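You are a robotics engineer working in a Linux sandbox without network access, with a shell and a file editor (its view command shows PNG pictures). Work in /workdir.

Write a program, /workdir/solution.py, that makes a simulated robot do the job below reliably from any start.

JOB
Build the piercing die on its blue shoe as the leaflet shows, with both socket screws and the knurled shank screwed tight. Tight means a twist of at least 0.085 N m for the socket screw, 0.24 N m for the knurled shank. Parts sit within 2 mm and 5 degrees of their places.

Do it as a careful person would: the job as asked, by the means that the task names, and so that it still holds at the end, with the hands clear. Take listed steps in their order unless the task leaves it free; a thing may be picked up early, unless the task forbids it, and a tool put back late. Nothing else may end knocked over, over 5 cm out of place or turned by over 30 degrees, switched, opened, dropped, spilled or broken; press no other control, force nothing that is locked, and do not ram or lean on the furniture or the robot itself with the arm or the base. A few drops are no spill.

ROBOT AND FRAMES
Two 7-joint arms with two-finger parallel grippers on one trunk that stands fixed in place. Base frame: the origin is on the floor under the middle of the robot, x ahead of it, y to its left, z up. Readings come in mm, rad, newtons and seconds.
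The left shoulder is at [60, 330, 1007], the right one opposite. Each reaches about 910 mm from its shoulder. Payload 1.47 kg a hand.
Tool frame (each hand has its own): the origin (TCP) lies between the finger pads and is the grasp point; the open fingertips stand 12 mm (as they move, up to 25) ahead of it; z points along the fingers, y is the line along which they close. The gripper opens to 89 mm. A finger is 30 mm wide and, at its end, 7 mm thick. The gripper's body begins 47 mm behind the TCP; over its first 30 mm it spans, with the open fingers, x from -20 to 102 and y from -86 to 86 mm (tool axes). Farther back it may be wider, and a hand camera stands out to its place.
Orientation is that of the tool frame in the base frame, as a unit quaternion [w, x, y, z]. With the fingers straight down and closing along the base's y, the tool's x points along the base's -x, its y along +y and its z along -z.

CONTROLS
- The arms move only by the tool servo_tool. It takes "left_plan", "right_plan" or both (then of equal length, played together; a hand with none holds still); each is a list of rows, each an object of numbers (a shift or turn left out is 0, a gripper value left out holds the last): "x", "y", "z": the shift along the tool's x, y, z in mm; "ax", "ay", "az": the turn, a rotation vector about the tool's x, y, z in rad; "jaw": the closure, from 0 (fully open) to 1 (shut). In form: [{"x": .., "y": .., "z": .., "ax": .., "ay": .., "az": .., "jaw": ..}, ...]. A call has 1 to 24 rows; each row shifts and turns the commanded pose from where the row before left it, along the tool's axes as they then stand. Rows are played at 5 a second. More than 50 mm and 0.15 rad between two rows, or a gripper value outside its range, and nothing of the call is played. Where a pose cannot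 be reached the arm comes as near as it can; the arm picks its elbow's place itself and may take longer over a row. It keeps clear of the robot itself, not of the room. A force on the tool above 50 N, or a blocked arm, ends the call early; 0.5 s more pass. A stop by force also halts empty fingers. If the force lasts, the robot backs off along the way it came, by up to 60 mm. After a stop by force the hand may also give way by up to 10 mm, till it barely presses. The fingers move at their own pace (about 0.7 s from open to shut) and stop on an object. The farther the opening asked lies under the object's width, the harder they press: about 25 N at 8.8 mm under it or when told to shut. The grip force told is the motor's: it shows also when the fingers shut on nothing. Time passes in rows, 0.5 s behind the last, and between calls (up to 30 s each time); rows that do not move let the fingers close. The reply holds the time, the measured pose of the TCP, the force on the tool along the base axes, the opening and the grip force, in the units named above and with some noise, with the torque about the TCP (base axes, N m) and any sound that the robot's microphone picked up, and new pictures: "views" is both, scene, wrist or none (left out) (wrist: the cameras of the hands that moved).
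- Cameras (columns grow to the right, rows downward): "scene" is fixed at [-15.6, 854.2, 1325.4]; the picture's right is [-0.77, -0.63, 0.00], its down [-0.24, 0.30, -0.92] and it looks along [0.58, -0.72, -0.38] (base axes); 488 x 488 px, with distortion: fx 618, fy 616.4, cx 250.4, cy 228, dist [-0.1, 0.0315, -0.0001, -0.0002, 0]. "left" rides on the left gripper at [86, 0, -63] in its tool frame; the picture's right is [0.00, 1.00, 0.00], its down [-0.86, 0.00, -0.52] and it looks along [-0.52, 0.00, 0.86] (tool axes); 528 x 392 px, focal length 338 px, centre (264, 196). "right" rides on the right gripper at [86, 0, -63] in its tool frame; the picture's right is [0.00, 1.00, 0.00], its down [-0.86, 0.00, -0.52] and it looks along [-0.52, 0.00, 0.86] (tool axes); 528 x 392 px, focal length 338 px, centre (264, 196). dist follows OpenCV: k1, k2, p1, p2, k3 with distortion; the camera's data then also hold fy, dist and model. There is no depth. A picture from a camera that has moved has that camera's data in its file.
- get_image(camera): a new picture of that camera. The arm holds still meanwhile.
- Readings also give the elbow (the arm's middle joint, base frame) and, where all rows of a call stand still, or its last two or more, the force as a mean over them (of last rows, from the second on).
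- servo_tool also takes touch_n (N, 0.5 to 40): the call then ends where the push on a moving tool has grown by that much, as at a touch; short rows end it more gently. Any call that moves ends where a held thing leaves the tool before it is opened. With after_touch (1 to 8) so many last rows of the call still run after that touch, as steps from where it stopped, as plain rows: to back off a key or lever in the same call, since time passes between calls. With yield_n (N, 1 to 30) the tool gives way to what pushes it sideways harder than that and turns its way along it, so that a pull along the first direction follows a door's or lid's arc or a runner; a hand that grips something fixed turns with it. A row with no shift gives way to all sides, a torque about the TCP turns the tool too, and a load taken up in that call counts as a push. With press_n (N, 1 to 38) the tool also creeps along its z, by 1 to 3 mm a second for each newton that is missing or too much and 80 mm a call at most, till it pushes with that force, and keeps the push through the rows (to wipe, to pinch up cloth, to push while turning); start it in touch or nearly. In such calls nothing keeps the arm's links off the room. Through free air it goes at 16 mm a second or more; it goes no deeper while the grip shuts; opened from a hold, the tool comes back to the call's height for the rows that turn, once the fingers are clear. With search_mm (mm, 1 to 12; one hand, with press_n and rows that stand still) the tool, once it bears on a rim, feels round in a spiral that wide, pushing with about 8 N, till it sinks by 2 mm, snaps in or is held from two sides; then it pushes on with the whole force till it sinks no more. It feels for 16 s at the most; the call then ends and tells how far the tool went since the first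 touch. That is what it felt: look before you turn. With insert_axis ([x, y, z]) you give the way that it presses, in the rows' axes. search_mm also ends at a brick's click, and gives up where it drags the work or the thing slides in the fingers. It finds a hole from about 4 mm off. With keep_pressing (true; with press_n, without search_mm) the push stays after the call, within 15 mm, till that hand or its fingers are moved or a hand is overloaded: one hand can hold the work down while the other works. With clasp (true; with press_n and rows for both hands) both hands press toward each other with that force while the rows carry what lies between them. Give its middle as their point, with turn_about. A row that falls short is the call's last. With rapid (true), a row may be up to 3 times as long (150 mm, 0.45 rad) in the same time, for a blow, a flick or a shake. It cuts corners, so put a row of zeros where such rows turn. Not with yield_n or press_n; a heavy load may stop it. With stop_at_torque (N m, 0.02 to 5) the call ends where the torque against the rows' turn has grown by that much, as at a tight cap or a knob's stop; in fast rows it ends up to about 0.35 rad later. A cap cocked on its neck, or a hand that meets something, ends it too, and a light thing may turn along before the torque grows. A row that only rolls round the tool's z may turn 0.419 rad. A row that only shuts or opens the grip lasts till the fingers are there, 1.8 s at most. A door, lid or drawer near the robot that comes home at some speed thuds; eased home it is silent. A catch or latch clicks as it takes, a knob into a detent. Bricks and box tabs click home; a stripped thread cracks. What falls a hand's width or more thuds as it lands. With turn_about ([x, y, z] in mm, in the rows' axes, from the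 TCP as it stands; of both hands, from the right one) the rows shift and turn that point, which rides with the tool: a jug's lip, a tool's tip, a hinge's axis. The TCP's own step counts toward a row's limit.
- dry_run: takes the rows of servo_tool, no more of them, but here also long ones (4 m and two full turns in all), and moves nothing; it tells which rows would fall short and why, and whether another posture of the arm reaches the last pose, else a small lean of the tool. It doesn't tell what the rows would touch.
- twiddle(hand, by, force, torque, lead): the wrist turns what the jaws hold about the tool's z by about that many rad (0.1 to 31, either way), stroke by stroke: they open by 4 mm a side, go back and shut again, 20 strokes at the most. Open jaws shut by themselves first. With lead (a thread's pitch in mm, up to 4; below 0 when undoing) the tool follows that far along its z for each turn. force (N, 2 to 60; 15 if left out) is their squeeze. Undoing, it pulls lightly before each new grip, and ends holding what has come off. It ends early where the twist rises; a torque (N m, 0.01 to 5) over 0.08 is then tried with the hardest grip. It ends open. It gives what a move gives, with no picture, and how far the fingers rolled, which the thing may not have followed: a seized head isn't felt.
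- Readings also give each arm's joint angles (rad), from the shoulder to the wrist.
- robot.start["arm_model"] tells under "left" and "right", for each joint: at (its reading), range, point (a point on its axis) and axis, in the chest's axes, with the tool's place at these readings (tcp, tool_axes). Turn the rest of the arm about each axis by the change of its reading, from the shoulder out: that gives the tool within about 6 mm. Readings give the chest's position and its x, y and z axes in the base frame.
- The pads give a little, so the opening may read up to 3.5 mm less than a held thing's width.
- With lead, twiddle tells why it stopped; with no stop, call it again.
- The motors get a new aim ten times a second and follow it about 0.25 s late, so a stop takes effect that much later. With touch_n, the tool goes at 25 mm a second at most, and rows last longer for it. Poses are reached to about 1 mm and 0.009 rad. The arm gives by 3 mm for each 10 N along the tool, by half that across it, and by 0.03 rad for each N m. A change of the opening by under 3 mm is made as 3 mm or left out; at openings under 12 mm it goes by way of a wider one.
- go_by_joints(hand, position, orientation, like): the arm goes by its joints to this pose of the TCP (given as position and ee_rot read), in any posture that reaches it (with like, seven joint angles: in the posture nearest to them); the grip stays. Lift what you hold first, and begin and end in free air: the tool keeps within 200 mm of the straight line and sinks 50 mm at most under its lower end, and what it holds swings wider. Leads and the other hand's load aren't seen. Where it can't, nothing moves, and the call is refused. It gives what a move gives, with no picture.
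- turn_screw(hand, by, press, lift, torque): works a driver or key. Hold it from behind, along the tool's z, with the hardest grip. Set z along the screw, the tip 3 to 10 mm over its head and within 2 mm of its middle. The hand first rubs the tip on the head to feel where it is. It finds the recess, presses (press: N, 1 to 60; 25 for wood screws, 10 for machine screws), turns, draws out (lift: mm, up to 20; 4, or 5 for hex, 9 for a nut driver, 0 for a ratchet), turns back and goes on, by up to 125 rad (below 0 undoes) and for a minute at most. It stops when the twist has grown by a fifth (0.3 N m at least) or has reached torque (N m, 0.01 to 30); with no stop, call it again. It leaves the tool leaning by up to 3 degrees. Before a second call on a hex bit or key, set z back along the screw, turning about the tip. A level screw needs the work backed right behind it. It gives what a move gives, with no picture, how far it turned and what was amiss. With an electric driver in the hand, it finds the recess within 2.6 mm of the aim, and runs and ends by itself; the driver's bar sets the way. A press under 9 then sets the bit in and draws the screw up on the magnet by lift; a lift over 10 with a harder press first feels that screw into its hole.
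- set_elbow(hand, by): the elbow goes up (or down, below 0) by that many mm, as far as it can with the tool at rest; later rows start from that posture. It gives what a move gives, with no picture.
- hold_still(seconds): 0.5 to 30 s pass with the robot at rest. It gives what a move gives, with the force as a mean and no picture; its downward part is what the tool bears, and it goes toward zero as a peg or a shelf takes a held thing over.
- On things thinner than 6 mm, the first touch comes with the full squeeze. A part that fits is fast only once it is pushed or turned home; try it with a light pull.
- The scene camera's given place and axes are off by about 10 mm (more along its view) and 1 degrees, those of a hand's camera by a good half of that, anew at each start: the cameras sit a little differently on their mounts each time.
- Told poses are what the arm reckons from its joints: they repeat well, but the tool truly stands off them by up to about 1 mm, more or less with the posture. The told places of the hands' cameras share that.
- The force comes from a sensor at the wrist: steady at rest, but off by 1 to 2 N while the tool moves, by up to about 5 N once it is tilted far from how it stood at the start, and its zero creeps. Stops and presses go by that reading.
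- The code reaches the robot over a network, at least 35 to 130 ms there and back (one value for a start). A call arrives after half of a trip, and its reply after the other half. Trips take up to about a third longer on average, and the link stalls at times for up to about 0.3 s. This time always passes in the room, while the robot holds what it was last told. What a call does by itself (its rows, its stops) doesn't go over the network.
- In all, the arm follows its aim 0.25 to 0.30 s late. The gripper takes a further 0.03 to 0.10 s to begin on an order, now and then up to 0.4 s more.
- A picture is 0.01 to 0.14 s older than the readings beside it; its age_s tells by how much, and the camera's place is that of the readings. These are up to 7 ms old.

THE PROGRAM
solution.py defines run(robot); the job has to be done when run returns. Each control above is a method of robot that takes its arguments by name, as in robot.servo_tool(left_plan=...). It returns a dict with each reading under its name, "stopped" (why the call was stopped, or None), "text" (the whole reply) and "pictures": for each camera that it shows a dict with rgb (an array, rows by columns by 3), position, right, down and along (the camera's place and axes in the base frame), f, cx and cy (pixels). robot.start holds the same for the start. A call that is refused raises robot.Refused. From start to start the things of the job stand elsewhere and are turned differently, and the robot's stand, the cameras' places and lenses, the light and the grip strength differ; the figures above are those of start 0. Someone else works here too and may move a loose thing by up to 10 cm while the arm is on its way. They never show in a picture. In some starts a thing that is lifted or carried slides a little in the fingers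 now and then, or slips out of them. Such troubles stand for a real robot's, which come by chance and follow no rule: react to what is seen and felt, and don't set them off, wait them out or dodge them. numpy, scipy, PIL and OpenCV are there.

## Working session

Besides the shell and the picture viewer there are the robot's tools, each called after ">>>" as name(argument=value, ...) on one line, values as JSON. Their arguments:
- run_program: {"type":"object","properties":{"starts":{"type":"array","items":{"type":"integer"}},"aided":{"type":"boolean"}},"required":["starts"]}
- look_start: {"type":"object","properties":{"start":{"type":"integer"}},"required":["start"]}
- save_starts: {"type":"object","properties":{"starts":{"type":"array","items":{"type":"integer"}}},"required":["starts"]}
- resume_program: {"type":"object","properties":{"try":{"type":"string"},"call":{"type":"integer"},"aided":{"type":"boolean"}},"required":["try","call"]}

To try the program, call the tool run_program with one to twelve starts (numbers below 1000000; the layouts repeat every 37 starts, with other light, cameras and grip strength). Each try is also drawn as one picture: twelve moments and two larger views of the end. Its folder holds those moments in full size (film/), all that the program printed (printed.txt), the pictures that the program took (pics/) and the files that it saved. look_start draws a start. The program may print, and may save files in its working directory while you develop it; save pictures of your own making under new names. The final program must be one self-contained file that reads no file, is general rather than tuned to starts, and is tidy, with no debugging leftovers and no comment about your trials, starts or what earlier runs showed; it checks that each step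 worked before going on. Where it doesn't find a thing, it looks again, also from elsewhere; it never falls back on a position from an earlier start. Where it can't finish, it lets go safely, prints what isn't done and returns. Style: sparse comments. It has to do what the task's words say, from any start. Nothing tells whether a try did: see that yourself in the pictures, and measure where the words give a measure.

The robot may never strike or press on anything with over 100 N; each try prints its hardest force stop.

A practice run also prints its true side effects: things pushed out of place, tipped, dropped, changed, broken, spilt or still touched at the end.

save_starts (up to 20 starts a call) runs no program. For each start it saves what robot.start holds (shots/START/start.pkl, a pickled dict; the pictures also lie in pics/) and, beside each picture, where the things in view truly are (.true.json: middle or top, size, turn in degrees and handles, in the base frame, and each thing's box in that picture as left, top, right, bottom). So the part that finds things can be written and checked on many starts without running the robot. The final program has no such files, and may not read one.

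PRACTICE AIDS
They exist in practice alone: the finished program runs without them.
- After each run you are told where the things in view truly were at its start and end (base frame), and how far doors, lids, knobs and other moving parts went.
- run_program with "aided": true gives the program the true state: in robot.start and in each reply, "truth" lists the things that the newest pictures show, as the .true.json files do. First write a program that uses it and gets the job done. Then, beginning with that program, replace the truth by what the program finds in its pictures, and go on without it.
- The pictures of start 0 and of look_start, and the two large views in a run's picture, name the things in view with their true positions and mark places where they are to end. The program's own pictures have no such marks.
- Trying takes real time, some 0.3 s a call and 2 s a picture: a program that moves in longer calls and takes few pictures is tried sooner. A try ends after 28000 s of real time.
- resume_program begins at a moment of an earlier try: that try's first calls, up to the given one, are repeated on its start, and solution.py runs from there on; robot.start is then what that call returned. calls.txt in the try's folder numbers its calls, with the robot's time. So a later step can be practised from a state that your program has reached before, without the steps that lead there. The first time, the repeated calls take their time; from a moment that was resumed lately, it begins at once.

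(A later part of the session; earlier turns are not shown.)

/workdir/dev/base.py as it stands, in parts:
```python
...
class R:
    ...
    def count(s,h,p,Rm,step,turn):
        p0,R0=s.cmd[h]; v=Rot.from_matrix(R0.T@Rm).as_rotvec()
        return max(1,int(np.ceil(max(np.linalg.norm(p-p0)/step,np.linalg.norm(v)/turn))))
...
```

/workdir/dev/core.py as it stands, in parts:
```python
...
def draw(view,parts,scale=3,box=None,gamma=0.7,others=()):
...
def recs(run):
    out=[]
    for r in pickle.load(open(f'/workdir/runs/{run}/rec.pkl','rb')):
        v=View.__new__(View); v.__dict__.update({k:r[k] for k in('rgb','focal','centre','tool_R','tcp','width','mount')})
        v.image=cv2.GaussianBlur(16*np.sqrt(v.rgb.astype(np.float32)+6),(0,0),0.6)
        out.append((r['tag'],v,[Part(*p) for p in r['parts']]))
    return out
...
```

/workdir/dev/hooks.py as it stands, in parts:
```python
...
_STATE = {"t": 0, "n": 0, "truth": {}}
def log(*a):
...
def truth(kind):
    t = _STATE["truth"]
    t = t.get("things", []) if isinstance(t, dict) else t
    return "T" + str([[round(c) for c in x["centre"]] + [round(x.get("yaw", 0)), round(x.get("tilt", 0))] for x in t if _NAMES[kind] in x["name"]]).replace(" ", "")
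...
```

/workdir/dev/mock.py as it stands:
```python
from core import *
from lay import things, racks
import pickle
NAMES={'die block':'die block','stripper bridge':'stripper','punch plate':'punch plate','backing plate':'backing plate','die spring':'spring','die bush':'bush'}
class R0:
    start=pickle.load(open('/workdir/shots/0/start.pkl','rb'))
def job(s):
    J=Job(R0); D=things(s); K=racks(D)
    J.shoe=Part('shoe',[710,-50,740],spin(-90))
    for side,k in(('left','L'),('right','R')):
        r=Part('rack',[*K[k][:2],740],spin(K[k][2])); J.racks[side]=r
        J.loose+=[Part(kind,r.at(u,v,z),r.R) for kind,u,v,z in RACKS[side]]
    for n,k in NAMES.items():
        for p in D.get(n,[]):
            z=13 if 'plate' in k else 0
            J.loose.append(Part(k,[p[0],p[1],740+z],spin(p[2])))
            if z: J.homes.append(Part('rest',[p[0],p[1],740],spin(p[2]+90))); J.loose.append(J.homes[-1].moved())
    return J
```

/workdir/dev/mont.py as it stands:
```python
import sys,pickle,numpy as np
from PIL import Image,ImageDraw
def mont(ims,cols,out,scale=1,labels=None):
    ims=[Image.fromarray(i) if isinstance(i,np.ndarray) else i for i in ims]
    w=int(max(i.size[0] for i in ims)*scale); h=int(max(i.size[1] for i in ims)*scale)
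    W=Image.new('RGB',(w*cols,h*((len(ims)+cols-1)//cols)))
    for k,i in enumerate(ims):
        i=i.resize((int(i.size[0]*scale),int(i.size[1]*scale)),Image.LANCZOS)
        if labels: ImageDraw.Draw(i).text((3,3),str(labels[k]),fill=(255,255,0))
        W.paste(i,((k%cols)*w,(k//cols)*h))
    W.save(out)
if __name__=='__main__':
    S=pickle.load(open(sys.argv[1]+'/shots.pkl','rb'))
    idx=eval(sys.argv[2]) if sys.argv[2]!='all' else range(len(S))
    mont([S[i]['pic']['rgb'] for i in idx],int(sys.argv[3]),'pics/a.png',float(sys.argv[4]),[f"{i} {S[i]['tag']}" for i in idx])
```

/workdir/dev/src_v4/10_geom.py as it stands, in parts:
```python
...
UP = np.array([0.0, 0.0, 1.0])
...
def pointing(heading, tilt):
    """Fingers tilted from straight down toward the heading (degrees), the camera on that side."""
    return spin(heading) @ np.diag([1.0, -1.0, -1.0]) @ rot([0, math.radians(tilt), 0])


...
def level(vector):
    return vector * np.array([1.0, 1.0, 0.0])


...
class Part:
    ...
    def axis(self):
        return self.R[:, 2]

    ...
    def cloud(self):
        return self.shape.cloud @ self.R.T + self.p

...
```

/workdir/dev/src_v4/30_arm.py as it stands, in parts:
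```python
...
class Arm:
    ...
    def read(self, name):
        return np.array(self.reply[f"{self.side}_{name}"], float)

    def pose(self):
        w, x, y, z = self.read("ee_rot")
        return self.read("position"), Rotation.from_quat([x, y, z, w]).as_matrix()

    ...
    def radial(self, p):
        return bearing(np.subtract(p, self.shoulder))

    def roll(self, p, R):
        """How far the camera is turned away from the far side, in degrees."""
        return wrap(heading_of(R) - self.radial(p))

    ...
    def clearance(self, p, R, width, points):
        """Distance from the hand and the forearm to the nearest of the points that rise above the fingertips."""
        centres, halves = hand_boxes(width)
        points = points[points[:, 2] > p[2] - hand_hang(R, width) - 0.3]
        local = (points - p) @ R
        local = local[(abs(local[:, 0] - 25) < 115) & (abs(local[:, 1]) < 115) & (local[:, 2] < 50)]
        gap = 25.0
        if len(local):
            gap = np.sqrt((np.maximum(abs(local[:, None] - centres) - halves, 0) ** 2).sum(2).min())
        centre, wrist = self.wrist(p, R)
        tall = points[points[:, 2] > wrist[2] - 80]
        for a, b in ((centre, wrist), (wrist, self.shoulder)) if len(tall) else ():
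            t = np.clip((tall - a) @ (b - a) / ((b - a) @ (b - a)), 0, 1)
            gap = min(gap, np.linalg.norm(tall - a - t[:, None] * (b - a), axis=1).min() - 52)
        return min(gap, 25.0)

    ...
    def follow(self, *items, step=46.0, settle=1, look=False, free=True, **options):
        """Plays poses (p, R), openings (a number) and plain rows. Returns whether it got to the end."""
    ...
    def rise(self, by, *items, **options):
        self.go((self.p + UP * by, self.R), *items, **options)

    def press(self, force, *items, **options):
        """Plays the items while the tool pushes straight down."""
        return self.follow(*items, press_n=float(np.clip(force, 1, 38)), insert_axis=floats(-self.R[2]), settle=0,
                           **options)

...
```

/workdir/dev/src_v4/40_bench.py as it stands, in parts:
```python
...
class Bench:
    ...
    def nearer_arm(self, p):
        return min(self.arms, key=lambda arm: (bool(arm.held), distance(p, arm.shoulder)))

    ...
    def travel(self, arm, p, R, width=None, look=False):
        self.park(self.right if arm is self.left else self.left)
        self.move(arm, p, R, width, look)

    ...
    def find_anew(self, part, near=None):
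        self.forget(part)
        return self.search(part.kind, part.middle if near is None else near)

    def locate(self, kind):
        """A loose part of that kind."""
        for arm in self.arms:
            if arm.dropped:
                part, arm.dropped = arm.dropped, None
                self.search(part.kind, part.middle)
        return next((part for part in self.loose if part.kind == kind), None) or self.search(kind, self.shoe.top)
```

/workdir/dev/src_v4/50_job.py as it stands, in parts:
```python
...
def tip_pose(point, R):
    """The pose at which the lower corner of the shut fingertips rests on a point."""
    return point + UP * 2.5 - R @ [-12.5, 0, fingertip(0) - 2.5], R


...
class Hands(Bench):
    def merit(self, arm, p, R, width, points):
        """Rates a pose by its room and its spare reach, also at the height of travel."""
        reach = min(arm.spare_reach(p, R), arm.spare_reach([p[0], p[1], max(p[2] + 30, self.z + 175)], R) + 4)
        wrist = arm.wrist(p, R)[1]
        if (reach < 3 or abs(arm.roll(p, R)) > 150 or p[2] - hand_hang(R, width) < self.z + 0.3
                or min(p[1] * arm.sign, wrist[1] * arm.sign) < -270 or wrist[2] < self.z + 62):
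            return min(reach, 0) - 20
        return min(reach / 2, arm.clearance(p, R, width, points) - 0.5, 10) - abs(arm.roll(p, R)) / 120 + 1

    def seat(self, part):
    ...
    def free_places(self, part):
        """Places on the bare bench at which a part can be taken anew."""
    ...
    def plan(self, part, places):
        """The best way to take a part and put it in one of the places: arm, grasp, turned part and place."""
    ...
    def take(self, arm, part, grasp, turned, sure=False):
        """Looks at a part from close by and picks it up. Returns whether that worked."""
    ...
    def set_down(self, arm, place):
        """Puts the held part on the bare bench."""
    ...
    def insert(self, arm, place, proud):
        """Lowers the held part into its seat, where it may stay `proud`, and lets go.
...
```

View /workdir/pics/a.png

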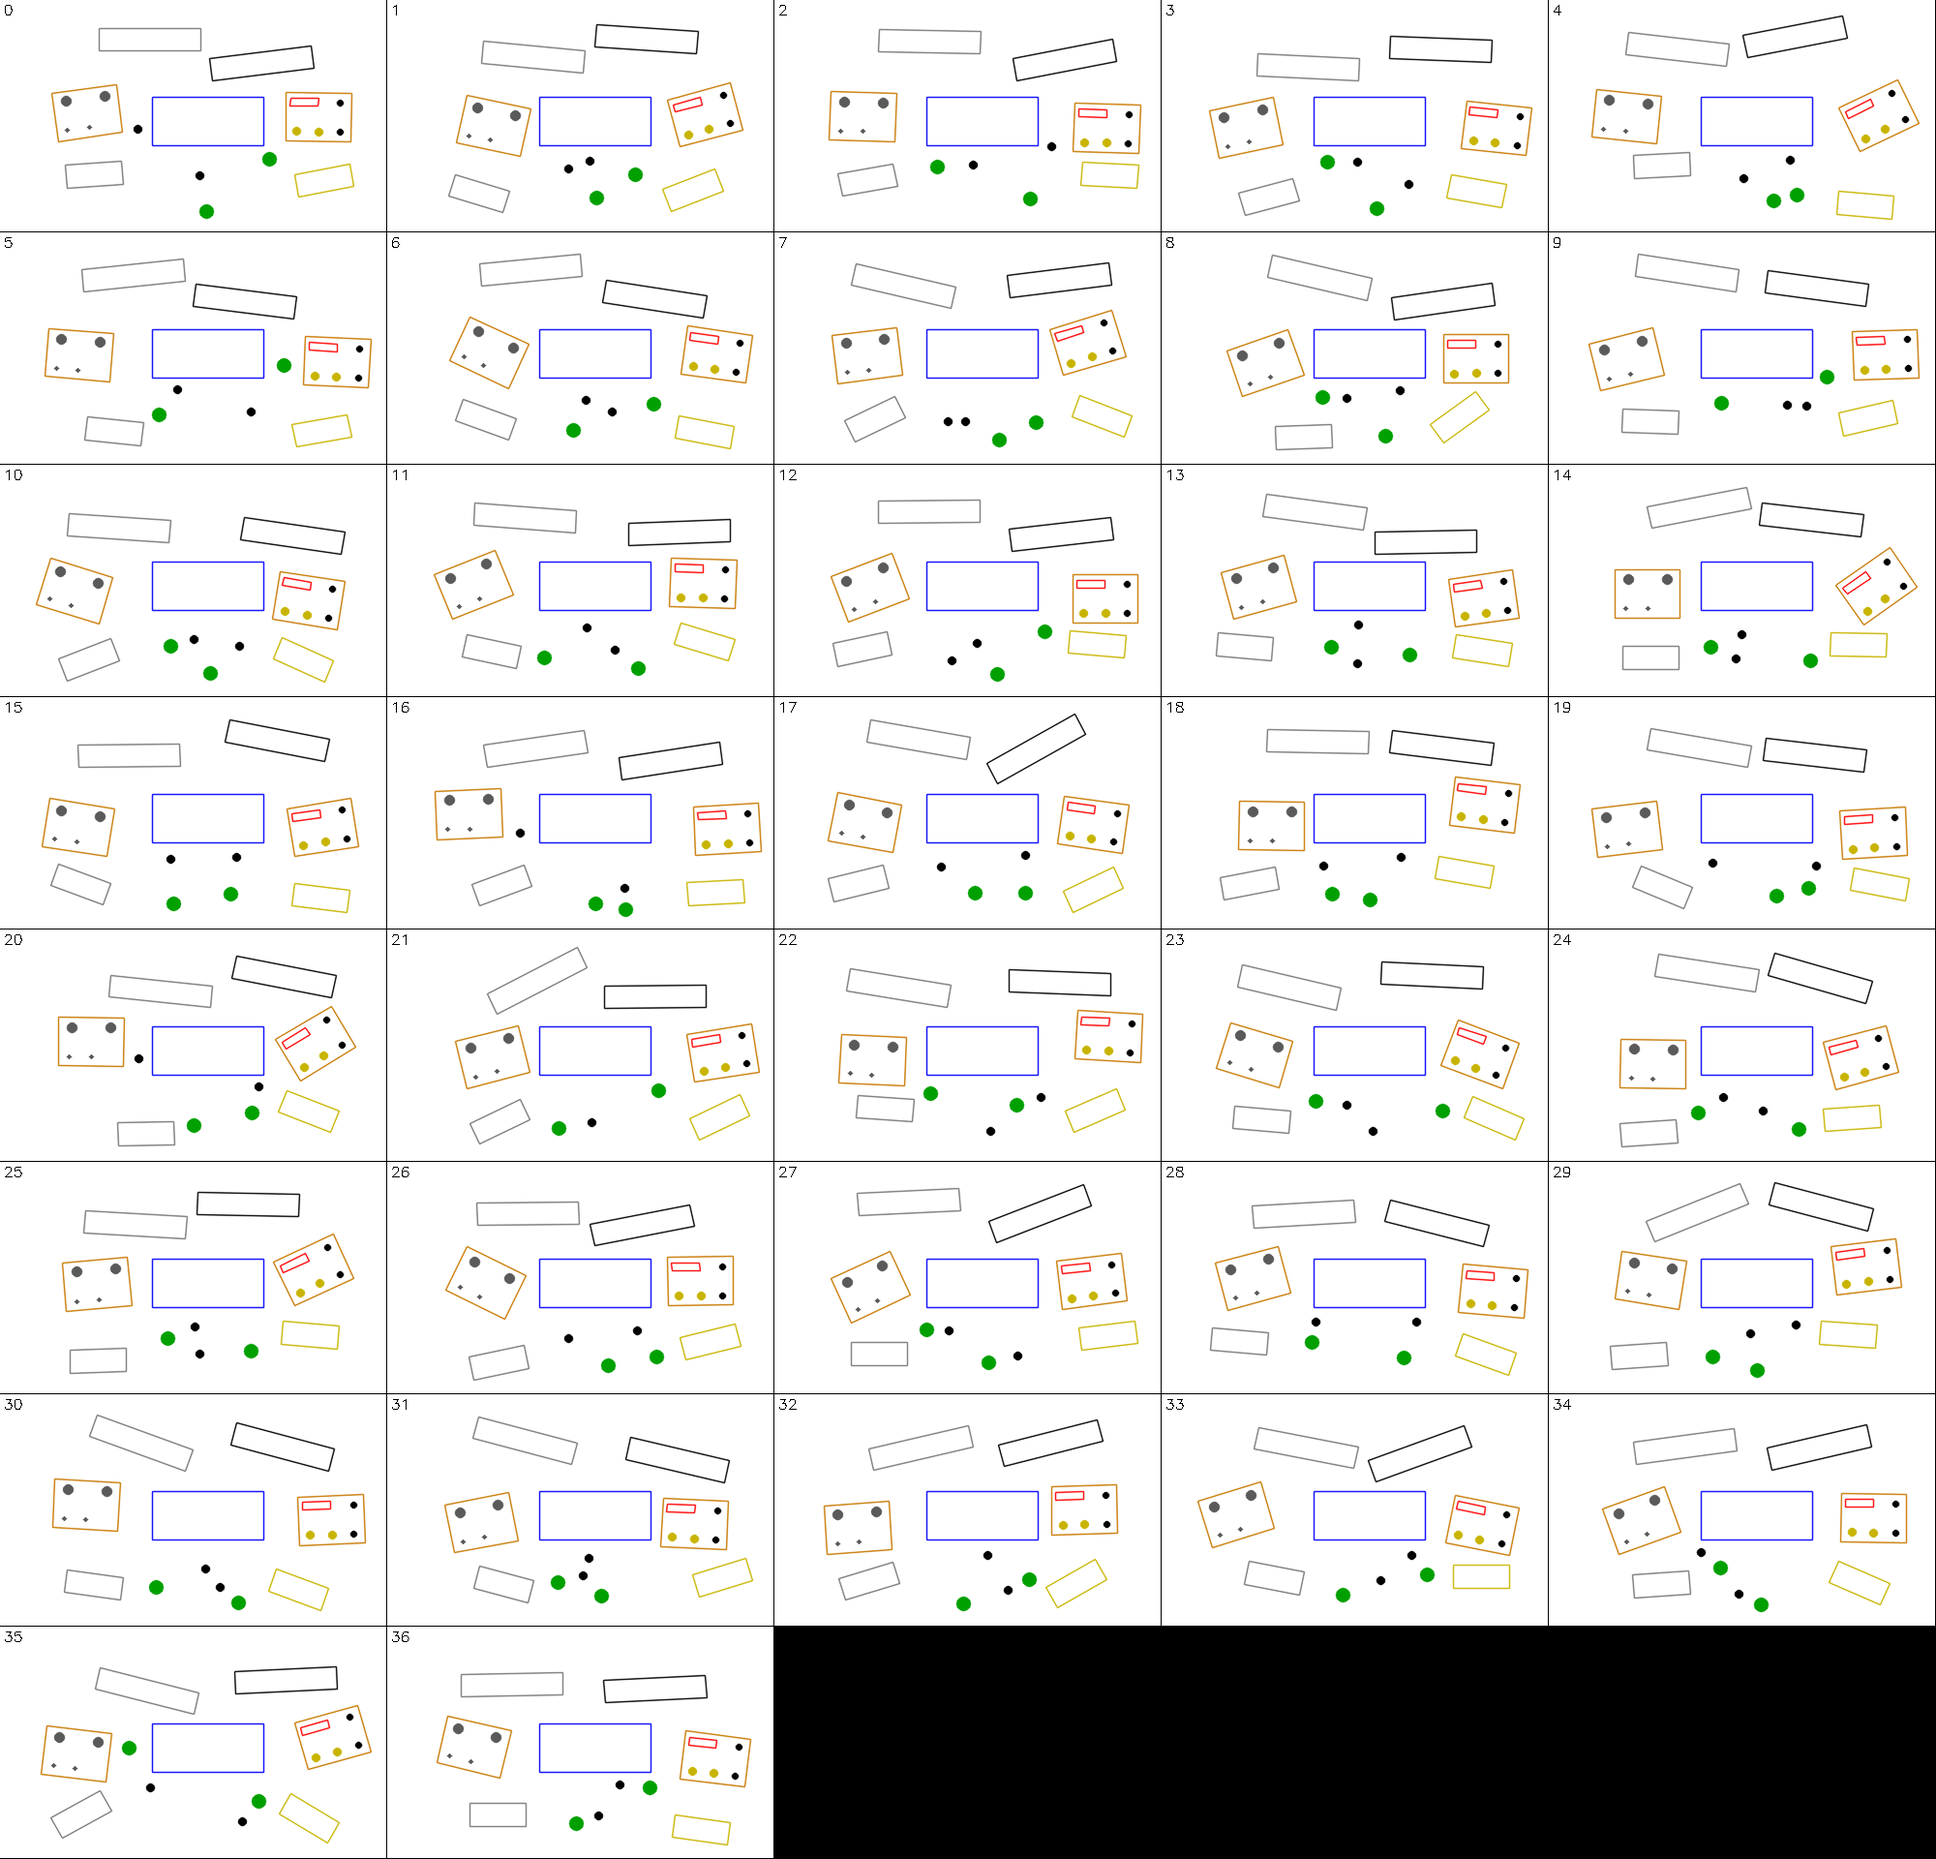

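```bash
cd /workdir/dev; cat /tmp/q.py; cat core.py; cat lg.py; for r in 8 9 10 11; do echo == $r; grep -A14 "DROP row" ../runs/017_start$r/log.txt | grep -E "DROP|found" | cut -c1-150; done
```

```text
import sys,time; sys.path.insert(0,'/workdir/dev')
from mock import *
rnd=np.random.default_rng(1); import collections
C=collections.Counter()
for it in range(120):
    J=job(int(rnd.integers(37))); kind=['pillar','dowel','stripper','die block','shank','screw','spring','punch plate'][it%8]
    for a in J.arms: a.parked=True
    old=[p for p in J.loose if p.kind==kind][0]; J.forget(old)
    stage={'pillar':6,'dowel':0,'stripper':3,'die block':1,'shank':10,'screw':4,'spring':6,'punch plate':7}[kind]
    for k,seats in STEPS[:stage]:
        for l in seats:
            if k==kind and l is seats[-1]: continue
            J.built.append(Part(k,J.shoe.at(*l),J.shoe.R)); c=[p for p in J.loose if p.kind==k]
            if c: J.forget(c[0])
    rel=Relief(J.things(),J.z)
    while 1:
        part=Part(kind,[rnd.uniform(540,860),rnd.uniform(-350,300),740],spin(rnd.uniform(0,360)))
        if not part.shape.slabs: part=part.moved(R=aligned(spin(rnd.uniform(0,360))[:,0],-UP)).settled(740)
        if 0<rel.room(part.cloud()).min()<5: break
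    J.loose.insert(0,part); t=time.time()
    seat=Part(kind,J.shoe.at(*dict(STEPS)[kind][-1]),J.shoe.R)
    res='direct' if J.plan(part,[J.seat(seat)]) else 'via' if J.plan(part,list(J.free_places(part))) else None
    p0=part.middle.round(); steps=''
    for k in range(4):
        if res: break
        if kind=='punch plate':
            arm=J.nearer_arm(part.p); d=max((J.best_drag(arm,o,part,1) for o in (part,part.moved(R=part.R@spin(180)))),key=lambda d:d[0])
            if d[0]>=0:
                part.p,part.R=d[2].p,d[2].R; steps+=' tow'; res='direct' if J.plan(part,[J.seat(seat)]) else None; continue
        for shift in J.escapes(part)[:30]:
            m=J.pusher(part,shift)
            if m[0]>0:
                part.p=part.p+shift; steps+=' %s'%(shift[:2].round()); res='direct' if J.plan(part,[J.seat(seat)]) else 'via' if J.plan(part,list(J.free_places(part))) else None; break
        else: break
    res=(res or 'STUCK')+steps
    C[res.split()[0]]+=1
    if res not in('direct','via'): print(kind,p0,round(bearing(part.axis) if part.lean>30 else part.yaw),res,'%.0fs'%(time.time()-t),flush=True)
print(C)
import glob,pickle,sys,os
_d=os.path.dirname(os.path.abspath(__file__))
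for _f in sorted(glob.glob(_d+'/src/*.py')): exec(compile(open(_f).read(),_f,'exec'))
from mont import mont
np.set_printoptions(precision=2,suppress=True,linewidth=170)
def draw(view,parts,scale=3,box=None,gamma=0.7,others=()):
    im=cv2.resize((255*(view.rgb/255)**gamma).astype('u1'),None,fx=scale,fy=scale,interpolation=cv2.INTER_CUBIC)
    for part in parts:
        e=visible_edges(part,view,[o for o in others if o is not part])
        for q in view.project(e[:,:3]@part.R.T+part.p):
            cv2.circle(im,tuple(np.round(((q+0.5)*scale-0.5)*4).astype(int)),4,(255,0,0),-1,cv2.LINE_AA,2)
    if box is not None:
        c=np.clip(view.project(box[0]),[box[1],box[2]],[528-box[1],392-box[2]]).astype(int)
        im=im[(c[1]-box[2])*scale:(c[1]+box[2])*scale,(c[0]-box[1])*scale:(c[0]+box[1])*scale]
    return im
def log(*a): pass
def recs(run):
    out=[]
    for r in pickle.load(open(f'/workdir/runs/{run}/rec.pkl','rb')):
        v=View.__new__(View); v.__dict__.update({k:r[k] for k in('rgb','focal','centre','tool_R','tcp','width','mount')})
        v.image=cv2.GaussianBlur(16*np.sqrt(v.rgb.astype(np.float32)+6),(0,0),0.6)
        out.append((r['tag'],v,[Part(*p) for p in r['parts']]))
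    return out
def truth(*a): return ''
def dev_mode(*a): return False
def dev(*a): return False
def dev_torque(*a): pass
def dev_save(*a): pass
def dev_load(*a): return False
import sys,re
run=sys.argv[1]; a,b=(int(sys.argv[2]),int(sys.argv[3])) if len(sys.argv)>3 else (0,9999); v=int(sys.argv[4]) if len(sys.argv)>4 else 0
skip=['guess|spot |settled|hole|hooked|socket|track|untwist|inhand|die \\[|above|shut|SAVE|pulled|sits|down \\[|seen |plan |stroke |calibrate|pressed','guess|spot |untwist|SAVE|pulled|settled|socket','untwist|SAVE'][v]
for l in open(f'/workdir/runs/{run}/log.txt'):
    m=re.match(r'\s*(\d+)\s+(\d+) (.*)',l)
    if not m: print(l.rstrip()[:150]); continue
    if not a<=int(m[1])<=b: continue
    t=m[3]
    t=re.sub(r'(\| )?stops so far: \d+(, the hardest at \d+ N)?( \| )?','',t)
    t=re.sub(r'; the commanded pose.*| \(the readings.*','',t).replace('servo_tool ','').replace('slipped out of the fingers','slipped')
    if re.fullmatch(r'\s*\* (go_by_joints)?\s*',t) or (re.search(skip,t) and not t.startswith(('TROUBLE','SKIP'))): continue
    t=re.sub(r'-?\d+\.\d+',lambda k:('%.1f'%float(k[0]) if abs(float(k[0]))>=1.5 else k[0]),t); t=re.sub(r' +',' ',t)
    print(m[1],t[:150])
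== 8
  60   171 DROP row 4 [601.2, 37.4, 830.6] None 
  65   183 found die block [553.97  67.92 746.84] [0. 0. 1.] -87.3 T[[554,69,747,-87,0]] 
  83   220 DROP row 8 [626.8, -167.6, 830.4] None 
 104   267 DROP row 8 [707.4, 65.3, 911.9] None 
 130   324 DROP row 4 [607.2, -26.4, 854.4] None 
 264   641 DROP row 2 [772.6, 250.0, 885.1] None 
 291   701 DROP row 6 [739.7, -361.0, 897.0] None 
 315   750 DROP row 6 [700.1, -23.8, 908.3] None 
== 9
  92   267 DROP row 7 [661.9, 24.8, 830.2] None 
  97   280 found die block [624.64  51.4  746.81] [0. 0. 1.] -81.0 T[[625,51,747,-81,0]] 
 328   919 DROP row 8 [618.5, -206.3, 830.6] None 
 334   930 found stripper [ 606.78 -222.47  757.53] [-0.14  0.14  0.98] -47.2 T[[607,-223,757,-47,11]] 
 379  1031 DROP row 3 [713.6, 236.1, 945.2] None 
 383  1040 found pillar [715.62 264.47 795.31] [0. 0. 1.] -76.0 T[[716,265,796,-89,0],[736,188,796,-76,0]] 
 399  1071 DROP row 3 [729.1, 130.0, 893.8] None 
 403  1080 found pillar [737.11 187.98 795.31] [0. 0. 1.] -76.0 T[[709,35,796,-88,0],[737,188,796,-65,0]] 
 420  1113 DROP row 7 [681.6, -61.9, 909.2] None 
 510  1332 DROP row 7 [747.9, 165.7, 885.7] None 
 548  1441 DROP row 5 [749.3, -416.9, 898.5] None 
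 571  1492 DROP row 3 [684.3, 114.5, 891.8] None 
== 10
  63   171 DROP row 2 [570.7, 174.6, 830.6] None 
  68   184 found die block [556.9  192.33 747.47] [0. 0. 1.] -70.6 T[[557,193,747,-70,0]] 
  86   222 DROP row 2 [576.4, -221.5, 829.1] None 
  90   232 found stripper [ 552.15 -243.33  745.97] [0. 0. 1.] -112.8 T[[553,-245,746,-113,0]] 
 108   270 DROP row 7 [718.8, 113.3, 922.4] None 
 148   365 DROP row 5 [711.4, 85.2, 946.0] None 
 203   492 DROP row 6 [660.8, 38.5, 908.8] None 
 207   500 found spring [620.06  19.43 754.41] [-0.14  0.26  0.95] 97.0 T[[609,20,753,92,90],[530,-54,765,-89,0]] 
 274   675 DROP row 6 [745.0, 235.4, 834.6] None 
 361   914 DROP row 6 [719.1, -326.1, 897.7] None 
 365   923 found backing plate [ 737.61 -370.5   743.97] [0. 0. 1.] -102.7 T[[738,-372,744,-103,0]] 
 393   984 DROP row 2 [665.2, 136.1, 869.8] None 
 398   995 found shank [653.26 189.33 779.47] [0. 0. 1.] -107.4 T[] 
== 11
  78   208 DROP row 6 [620.3, 126.2, 841.2] None 
 136   356 DROP row 3 [617.3, -218.1, 829.5] None 
 160   405 DROP row 8 [678.5, 82.2, 902.5] None 
 583  1353 DROP row 8 [661.3, 40.7, 837.2] None 
 587  1362 found spring [668.25  37.97 786.73] [0. 0. 1.] -79.7 T[[668,38,787,-117,0],[540,-138,765,-73,0]] 
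 709  1682 DROP row 2 [781.7, 311.2, 860.5] None 
 735  1740 DROP row 3 [746.5, -429.8, 854.9] None 
 758  1787 DROP row 3 [694.4, 93.9, 908.1] None 
```

```bash
cd /workdir/dev; for r in 8 9 10 11; do echo == $r; awk '/DROP row/{f=1; print; next} f&&/found|not found/{print; f=0}' ../runs/017_start$r/log.txt | cut -c1-140 | sed 's/  */ /g' | grep -v DROP; done; grep -h "left the tool" ../runs/01[0-6]*/log.txt ../runs/009*/log.txt | cut -c1-100 | head -30
```

```text
== 8
 65 183 found die block [553.97 67.92 746.84] [0. 0. 1.] -87.3 T[[554,69,747,-87,0]] 
 87 229 found stripper [ 611.39 -190.23 757.84] [-0.21 0.06 0.98] -15.0 T[[612,-191,759,-15,13]] 
 111 282 found pillar [768.93 79.79 748.34] [-0.94 0.35 0. ] 0.0 T[[769,82,749,70,90],[732,138,796,-71,0]] 
 137 339 found spring [572.13 -58.78 764.34] [0. 0. 1.] -6.9 T[[620,47,765,-85,0],[572,-59,765,-116,0]] 
 268 650 found punch plate [773.46 245.52 744.34] [0. 0. 1.] -89.8 T[[773,247,745,-90,0]] 
 295 712 found backing plate [ 765.78 -413.78 743.34] [0. 0. 1.] -116.0 T[[766,-414,744,-116,0]] 
 322 764 found shank [794.59 -5.02 770.58] [ 0.78 -0.2 -0.59] 164.2 T[[806,-5,756,-88,97]] 
== 9
 97 280 found die block [624.64 51.4 746.81] [0. 0. 1.] -81.0 T[[625,51,747,-81,0]] 
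 334 930 found stripper [ 606.78 -222.47 757.53] [-0.14 0.14 0.98] -47.2 T[[607,-223,757,-47,11]] 
 383 1040 found pillar [715.62 264.47 795.31] [0. 0. 1.] -76.0 T[[716,265,796,-89,0],[736,188,796,-76,0]] 
 403 1080 found pillar [737.11 187.98 795.31] [0. 0. 1.] -76.0 T[[709,35,796,-88,0],[737,188,796,-65,0]] 
 430 1134 found spring [555.43 -33.57 764.31] [0. 0. 1.] 1.6 T[[556,-34,765,-142,0],[586,-223,753,-53,90]] 
 514 1342 found punch plate [776.82 184.24 753.2 ] [0.21 0.04 0.98] -76.6 T[[778,185,756,-77,32]] 
 552 1450 found backing plate [ 765.87 -435.98 743.31] [0. 0. 1.] -113.5 T[[766,-437,744,-114,0]] 
 576 1504 found shank [725.24 96.9 755.73] [ 0.81 -0.58 -0.08] 107.7 T[] 
== 10
 68 184 found die block [556.9 192.33 747.47] [0. 0. 1.] -70.6 T[[557,193,747,-70,0]] 
 90 232 found stripper [ 552.15 -243.33 745.97] [0. 0. 1.] -112.8 T[[553,-245,746,-113,0]] 
 115 285 found pillar [644.19 92.85 748.97] [-0.9 0.43 0. ] 0.0 T[[645,94,749,65,90],[716,178,796,-105,0]] 
 157 381 found pillar [761.1 132.26 758.3 ] [ 0.99 -0.09 0.06] 4.6 T[[710,35,796,-64,0],[761,134,760,76,76]] 
 207 500 found spring [620.06 19.43 754.41] [-0.14 0.26 0.95] 97.0 T[[609,20,753,92,90],[530,-54,765,-89,0]] 
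 281 696 found punch plate [777.63 293.77 754.97] [0.17 0.09 0.98] -63.2 T[[779,295,756,-63,30]] 
 365 923 found backing plate [ 737.61 -370.5 743.97] [0. 0. 1.] -102.7 T[[738,-372,744,-103,0]] 
 398 995 found shank [653.26 189.33 779.47] [0. 0. 1.] -107.4 T[] 
== 11
 83 220 found die block [600.46 168.9 747.23] [0. 0. 1.] -96.0 T[[601,168,747,-96,0]] 
 140 364 found stripper [ 592.6 -274.19 745.73] [0. 0. 1.] -103.2 T[[592,-275,746,-103,0]] 
 169 424 found pillar [756.91 105.06 748.73] [-0.99 -0.17 0. ] 0.0 T[[757,104,749,-80,90],[755,175,796,-68,0]] 
 587 1362 found spring [668.25 37.97 786.73] [0. 0. 1.] -79.7 T[[668,38,787,-117,0],[540,-138,765,-73,0]] 
 713 1692 found punch plate [791.03 320.85 744.73] [0. 0. 1.] -71.8 T[[791,320,745,-72,0]] 
 741 1752 found backing plate [ 750.73 -464.19 743.73] [0. 0. 1.] -108.5 T[[750,-465,744,-109,0]] 
 763 1798 found shank [700.01 108.88 760.84] [0.03 0.89 0.46] 74.8 T[] 
 187   463   * servo_tool stopped in row 4 (left hand): the held thing left the tool; the commanded 
  42   130   * servo_tool the left tool went since the first touch: [-1.0, 4.3, -10.0] | stopped in 
 195   474   * servo_tool stopped in row 4 (left hand): the held thing left the tool; the commanded 
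  69   214   * servo_tool stopped in row 5 (right hand): the held thing left the tool; the commanded
 159   392   * servo_tool stopped in row 10 (left hand): the held thing left the tool; the commanded
 271   684   * servo_tool stopped in row 7 (left hand): the held thing left the tool; the commanded 
  47   167   * servo_tool stopped in row 4 (right hand): the held thing left the tool; the commanded
 142   305   * servo_tool stopped in row 4 (left hand): the held thing left the tool; the commanded 
  94   207   * servo_tool stopped in row 5 (right hand): the held thing left the tool; the commanded
```

```bash
cd /workdir/dev; python3 - <<'E'
import re
def sub(f,a,b):
    s=open(f).read(); assert s.count(a)==1,(f,a,s.count(a)); open(f,'w').write(s.replace(a,b))
sub('src/30_arm.py','''        """Distance from the hand and the forearm to the nearest of the points that rise above the fingertips."""''',
'''        """Distance from the hand and the forearm to the nearest of the points that rise above the fingertips;
        below zero where they overlap."""''')
sub('src/30_arm.py','''            gap = np.sqrt((np.maximum(abs(local[:, None] - centres) - halves, 0) ** 2).sum(2).min())
''','''            out = abs(local[:, None] - centres) - halves
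            gap = (np.sqrt((np.maximum(out, 0) ** 2).sum(2)) + np.minimum(out.max(2), 0)).min()
''')
sub('src/50_job.py','''        return min(reach / 2, arm.clearance(p, R, width, points) - 0.5, 10) - abs(arm.roll(p, R)) / 120 + 1
''','''        room = arm.clearance(p, R, width, points)
        if room < 0.8:
            return max(room, -10) - 3
        return min(reach / 2, room - 0.5, 10) - abs(arm.roll(p, R)) / 120 + 1
''')
E
cat > modes.py <<'E'

MODES = {}
SEED = 1
RESUME = None
def experiment(job):
    def drag(kind, part, tilt, force, way, local):
        arm = job.nearer_arm(part.p)
        point = part.middle + local; point[2] = part.cloud()[:, 2].max()
        R = pointing(arm.radial(point), tilt)
        p, R = tip_pose(point, R)
        job.travel(arm, p + UP * 20, R, 0, look=True)
        t0 = truth(kind); zero = arm.read("ft_force")
        arm.follow((p - UP * 4, R), step=4, touch_n=4, free=False)
        q = arm.p.copy()
        ok = arm.press(force + zero[2], {}, {}, (q + way, R), step=5)
        log("DRAG", kind, tilt, force, way, ok, arm.pose()[0] - q, arm.read("ft_force") - zero)
        arm.rise(30, step=10, look=True)
        log("   ", t0, "->", truth(kind))
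    L = _STATE["layout"]
    if L % 2 == 0:
        for kind, tilt, force, way in (("die block", 3, 8, [0, 25, 0]), ("die block", 20, 20, [0, -25, 0]), ("stripper", 45, 8, [0, 25, 0]), ("stripper", 20, 20, [0, -25, 0])):
            part = job.locate(kind)
            drag(kind, part, tilt, force, np.array(way, float), np.zeros(3))
            job.find_anew(part)
    else:
        for kind in ("pillar", "shank"):
            part = job.locate(kind)
            places = [pl for pl in job.free_places(part) if pl.part.lean > 30]
            arm, grasp, turned, goal = job.plan(part, places)
            job.take(arm, part, grasp, turned); job.set_down(arm, goal)
            for tilt, force, s in ((10, 6, 1), (35, 15, -1)):
                part = job.locate(kind)
                drag(kind, part, tilt, force, level(part.axis) * 25 * s * np.sign(part.axis[0]), np.zeros(3))
                job.find_anew(part)
E
./build.sh modes.py; (python3 t12.py "range(0,18)" > /tmp/m1.txt &  python3 t12.py "range(18,37)" > /tmp/m2.txt; wait; cat /tmp/m1.txt /tmp/m2.txt | cut -c1-200)
```

```text
0 t=806 n=363 sw=3 cpu 25 ['PUSH backing plate']
1 t=783 n=353 sw=3 cpu 16 []
2 t=778 n=349 sw=1 cpu 13 []
3 t=765 n=345 sw=0 cpu 15 []
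4 t=802 n=359 sw=2 cpu 29 ['PUSH backing plate', 'die block 4 10']
5 t=798 n=358 sw=2 cpu 114 ['PUSH backing plate']
6 t=796 n=359 sw=3 cpu 86 ['PUSH backing plate']
7 t=774 n=351 sw=3 cpu 13 []
8 t=761 n=343 sw=0 cpu 15 []
9 t=800 n=359 sw=2 cpu 80 ['PUSH backing plate']
10 t=758 n=344 sw=1 cpu 15 []
11 t=772 n=351 sw=3 cpu 14 []
12 t=767 n=347 sw=1 cpu 15 ['stripper 2 10']
13 t=766 n=345 sw=1 cpu 21 []
14 t=768 n=344 sw=0 cpu 17 ['stripper 4 10']
15 t=764 n=345 sw=1 cpu 13 []
16 t=789 n=355 sw=4 cpu 14 []
17 t=783 n=352 sw=2 cpu 13 []
18 t=789 n=355 sw=1 cpu 32 ['PUSH backing plate']
19 t=767 n=347 sw=1 cpu 15 []
20 t=767 n=345 sw=0 cpu 12 []
21 t=797 n=357 sw=2 cpu 61 ['added', 'PUSH backing plate']
22 t=793 n=361 sw=4 cpu 43 ['PUSH backing plate']
23 t=763 n=345 sw=0 cpu 15 []
24 t=758 n=344 sw=1 cpu 14 []
25 t=781 n=353 sw=1 cpu 22 ['PUSH backing plate']
26 t=797 n=359 sw=2 cpu 21 ['PUSH backing plate']
27 t=782 n=352 sw=2 cpu 15 []
28 t=788 n=357 sw=2 cpu 28 ['PUSH backing plate']
29 t=782 n=355 sw=1 cpu 45 ['PUSH backing plate']
30 t=781 n=351 sw=2 cpu 14 []
31 t=763 n=346 sw=1 cpu 15 []
32 t=770 n=347 sw=1 cpu 13 []
33 t=774 n=349 sw=1 cpu 19 []
34 t=781 n=353 sw=4 cpu 15 []
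35 t=794 n=359 sw=4 cpu 17 ['PUSH backing plate']
36 t=764 n=344 sw=0 cpu 14 []
```

>>> run_program(starts=[0,1], aided=true)

```text
start 0: the program ran to its end; ended at 164 s after 52 calls; force stops 0; side effects: none; picture: runs/018_start0/film.png
truly, at the start (base frame, mm): die block middle [599.0, 185.0, 747.0], turned -87.0 degrees; stripper bridge middle [587.0, -290.0, 746.0], turned -79.0 degrees; punch plate middle [878.0, 71.0, 758.0], turned -90.0 degrees; backing plate middle [829.0, -161.0, 757.0], turned -83.0 degrees; guide pillar middle [751.0, 244.0, 796.0], turned -82.0 degrees; die spring middle [524.0, -46.0, 765.0], turned -101.0 degrees; steel dowel middle [691.0, 241.0, 768.0], turned -82.0 degrees; die bush middle [693.0, 96.0, 747.0], turned -115.0 degrees; piercing punch middle [689.0, -233.0, 765.0], turned -91.0 degrees; guide pillar middle [762.0, 164.0, 796.0], turned -82.0 degrees; die spring middle [631.0, -176.0, 765.0], turned -86.0 degrees; steel dowel middle [697.0, 196.0, 768.0], turned -82.0 degrees; die bush middle [598.0, -32.0, 747.0], turned -113.0 degrees; piercing punch middle [688.0, -278.0, 765.0], turned -91.0 degrees; socket screw middle [688.0, -323.0, 765.0], turned -91.0 degrees; socket screw middle [748.0, -323.0, 765.0], turned -91.0 degrees
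truly, at the end (base frame, mm): die block middle [607.0, 180.0, 747.0], turned -87.0 degrees; stripper bridge middle [595.0, -291.0, 746.0], turned -78.0 degrees; punch plate middle [878.0, 71.0, 758.0], turned -90.0 degrees; backing plate middle [829.0, -161.0, 757.0], turned -83.0 degrees; guide pillar middle [751.0, 244.0, 796.0], turned -82.0 degrees; die spring middle [524.0, -46.0, 765.0], turned -101.0 degrees; steel dowel middle [691.0, 241.0, 768.0], turned -82.0 degrees; die bush middle [693.0, 96.0, 747.0], turned -115.0 degrees; piercing punch middle [689.0, -233.0, 765.0], turned -91.0 degrees; guide pillar middle [762.0, 164.0, 796.0], turned -82.0 degrees; die spring middle [631.0, -176.0, 765.0], turned -86.0 degrees; steel dowel middle [697.0, 196.0, 768.0], turned -82.0 degrees; die bush middle [598.0, -32.0, 747.0], turned -113.0 degrees; piercing punch middle [688.0, -278.0, 765.0], turned -91.0 degrees; socket screw middle [688.0, -323.0, 765.0], turned -91.0 degrees; socket screw middle [748.0, -323.0, 765.0], turned -91.0 degrees

start 1: the program ran to its end; ended at 57 s after 18 calls; force stops 0; side effects: none; picture: runs/018_start1/film.png
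truly, at the start (base frame, mm): die block middle [560.0, 190.0, 747.0], turned -107.0 degrees; stripper bridge middle [567.0, -252.0, 746.0], turned -69.0 degrees; punch plate middle [842.0, 78.0, 758.0], turned -95.0 degrees; backing plate middle [879.0, -156.0, 757.0], turned -94.0 degrees; guide pillar middle [738.0, 193.0, 796.0], turned -102.0 degrees; die spring middle [551.0, -53.0, 765.0], turned -90.0 degrees; steel dowel middle [680.0, 211.0, 768.0], turned -102.0 degrees; die bush middle [612.0, 5.0, 747.0], turned -105.0 degrees; piercing punch middle [682.0, -242.0, 765.0], turned -75.0 degrees; guide pillar middle [721.0, 115.0, 796.0], turned -102.0 degrees; die spring middle [599.0, -132.0, 765.0], turned -107.0 degrees; steel dowel middle [671.0, 167.0, 768.0], turned -102.0 degrees; die bush middle [628.0, -39.0, 747.0], turned -82.0 degrees; piercing punch middle [693.0, -285.0, 765.0], turned -75.0 degrees; socket screw middle [705.0, -329.0, 765.0], turned -75.0 degrees; socket screw middle [763.0, -314.0, 765.0], turned -75.0 degrees
truly, at the end (base frame, mm): die block middle [560.0, 190.0, 747.0], turned -107.0 degrees; stripper bridge middle [567.0, -252.0, 746.0], turned -69.0 degrees; punch plate middle [842.0, 78.0, 758.0], turned -95.0 degrees; backing plate middle [879.0, -156.0, 757.0], turned -94.0 degrees; guide pillar middle [738.0, 193.0, 796.0], turned -102.0 degrees; die spring middle [551.0, -53.0, 765.0], turned -90.0 degrees; steel dowel middle [680.0, 211.0, 768.0], turned -102.0 degrees; die bush middle [612.0, 5.0, 747.0], turned -105.0 degrees; piercing punch middle [682.0, -242.0, 765.0], turned -75.0 degrees; guide pillar middle [721.0, 115.0, 796.0], turned -102.0 degrees; die spring middle [599.0, -132.0, 765.0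], turned -107.0 degrees; steel dowel middle [671.0, 167.0, 768.0], turned -102.0 degrees; die bush middle [628.0, -39.0, 747.0], turned -82.0 degrees; piercing punch middle [693.0, -285.0, 765.0], turned -75.0 degrees; socket screw middle [705.0, -329.0, 765.0], turned -75.0 degrees; socket screw middle [763.0, -314.0, 765.0], turned -75.0 degrees
Traceback (most recent call last):
  File "solution.py", line 2049, in run
    _run(_Spy(robot))
    ~~~~^^^^^^^^^^^^^
  File "solution.py", line 1892, in run
    job.build()
    ~~~~~~~~~^^
  File "solution.py", line 1865, in build
    if dev(self): return
       ~~~^^^^^^
  File "solution.py", line 1966, in dev
    experiment(job); return True
    ~~~~~~~~~~^^^^^
  File "solution.py", line 1926, in experiment
    arm, grasp, turned, goal = job.plan(part, places)
    ^^^^^^^^^^^^^^^^^^^^^^^^
TypeError: cannot unpack non-iterable NoneType object
```

```bash
cd /workdir/dev; grep -E "DRAG|->|\*" ../runs/018_start0/log.txt | grep -v untwist | cut -c1-220; grep -h pulled ../runs/016_start*/log.txt | head -8
```

```text
  21    87 DRAG die block 3 8 [ 0. 25.  0.] True [ 2.8 23.6  0.1] [ 1.1 -0.8  8. ] 
  22    88     T[[599,185,747,-87,0]] -> T[[602,208,747,-86,0]] 
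  28   106 DRAG die block 20 20 [  0. -25.   0.] True [  5.6 -28.7   0.1] [-0.4 -2.2 18.2] 
  29   107     T[[602,208,747,-86,0]] -> T[[607,180,747,-87,0]] 
  38   130 DRAG stripper 45 8 [ 0. 25.  0.] True [ 1.5 24.5  0. ] [ 0.1 -1.1  7.5] 
  39   131     T[[587,-290,746,-79,0]] -> T[[589,-266,746,-78,0]] 
  47   151 DRAG stripper 20 20 [  0. -25.   0.] True [  6.4 -25.1   0. ] [-0.2 -0.9 20.5] 
  48   152     T[[589,-266,746,-78,0]] -> T[[595,-291,746,-78,0]] 
  31   120 pulled True [ 6.24  4.32 -9.07] [ 4.2  4.8 19.7] 
  32   124 pulled True [-4.72 -3.94 -0.1 ] [0.9 0.6 2.9] 
  33   128 pulled True [1.69 1.78 4.7 ] [2.6 1.9 6.9] 
  31   132 pulled True [ 5.53  7.53 -9.28] [-0.6  7.1 19.6] 
  32   136 pulled True [-4.08 -5.08 -0.4 ] [2.2 1.8 3. ] 
  33   138 pulled True [0.94 2.05 0.5 ] [2.6 3.5 5.4] 
  31   129 pulled True [ 5.18  6.65 -8.36] [ 0.7  5.9 20.4] 
  32   133 pulled True [-4.6 -3.6 -0.5] [3.  1.2 3.6] 
```

```bash
cd /workdir/dev; python3 lg.py 017_start10 207 207 2 | head -14; python3 lg.py 017_start8 316 322 2 | head -24;  python3 lg.py 017_start9 514 514 2 | head -14; grep -n "spot" ../runs/017_start*/log.txt | wc -l
```

```text
207  socket [-0.34 1.32 -0.28] 0.18 
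207  guess spring [620.1 19.4 754.4] [-0.14 0.26 0.95] 0.4 0.46 False True 
207  guess spring [611.3 21.3 755.9] [-0.02 0.13 0.99] 0.36 0.4 False True 
207  guess spring [622.1 16.4 760.7] [-0.02 -0.14 0.99] 0.35 0.32 False True 
207  guess spring [617.8 23.5 767.3 ] [-0.11 0.16 0.98] 0.35 0.37 False True 
207  guess spring [611.8 17.4 762.8] [-0. -0.24 0.97] 0.34 0.35 False False 
207  guess spring [596.8 20.7 762.7] [-0. 0.29 0.96] 0.33 0.36 False True 
207 spot spring #68
207 spot spring #69
207 spot spring #70
207  settled [-0.55 -0.14 10.6] 0.34 0.46 
207 found spring [620.1 19.4 754.4] [-0.14 0.26 0.95] 97.0 T[[609,20,753,92,90],[530,-54,765,-89,0]] 
207 plan spring left 40 -23 0.0 11.0 5.1 
316 TROUBLE the shank slipped 
319  socket [0.37 0.69 0.6 ] 0.02 
319  socket [ 0.15 -0.11 0.3 ] 0.05 
319  guess shank [798.3 -4.5 754.0] [ 0.86 0.04 -0.51] 0.38 0.32 False True 
319  guess shank [793.2 -4.0 759.9] [ 0.83 0.03 -0.56] 0.38 0.31 False True 
319  guess shank [809.2 -5.8 748.4] [-0.96 0.23 0.14] 0.34 0.33 False True 
319  guess shank [777.1 -5.2 768.6] [ 0.95 -0.03 -0.31] 0.33 0.38 False True 
319 spot shank #102
319 spot shank #103
319 spot shank #104
319  settled [ 1.6 -0.61 -13.3] 0.23 0.38 
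322  socket [ 0.51 -0.16 -0.15] 0.05 
322  socket [-0.02 -0.16 -0.42] 0.04 
322  guess shank [806.6 -5.7 759.3] [-0.99 0.13 0.01] 0.42 0.34 False True 
322  guess shank [805.2 -3.8 752.1] [-0.99 0.15 0.05] 0.4 0.43 False True 
322  guess shank [794.6 -5.0 770.6] [ 0.78 -0.2 -0.59] 0.39 0.48 False True 
322  guess shank [784.4 -3.1 776.8] [ 0.64 -0.06 -0.76] 0.32 0.32 False True 
322 spot shank #105
322 spot shank #106
322 spot shank #107
322  settled [ -0.87 0.49 -15.3] 0.31 0.48 
322 found shank [794.6 -5.0 770.6] [ 0.78 -0.2 -0.59] 164.2 T[[806,-5,756,-88,97]] 
322 plan shank none 
322 plan shank none 
514 track rack [-0.37 0.07 0. ] -0.1 0.71 0.71 
514  socket [-0.03 0.24 -0.2 ] 0.07 
514  guess punch plate [624.9 52.5 752.1] [0.11 0.01 0.99] 0.34 0.36 True True 
514  guess punch plate [776.8 184.2 753.2 ] [0.21 0.04 0.98] 0.3 0.39 False True 
514  guess punch plate [625.3 52.1 753.2] [0.1 0.04 0.99] 0.27 0.34 False True 
514  guess punch plate [634.0 4.4 757.9] [0.05 0.06 1. ] 0.22 0.32 False True 
514 spot punch plate #219
514 spot punch plate #220
514 spot punch plate #221
514  settled [-0.9 0.27 -8.9] 0.32 0.39 
514 found punch plate [776.8 184.2 753.2 ] [0.21 0.04 0.98] -76.6 T[[778,185,756,-77,32]] 
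514 tow punch plate 1 4.0 22 -65 [746.3 389.3 739.3] 100 
669
```

```bash
cd /workdir/dev; cat > /tmp/v.py <<'E'
import sys; sys.path.insert(0,'/workdir/dev')
from core import *
ims=[]
for run,idx in (('017_start10',(68,69,70)),('017_start8',(105,106,107)),('017_start9',(219,220,221))):
    R=recs(run)
    for i in idx:
        tag,v,parts=R[i]
        ims.append(draw(v,parts[:1],2,(parts[0].middle,130,90)))
mont(ims,3,'/workdir/pics/a.png')
E
python3 /tmp/v.py
```

```text
(no output)
```

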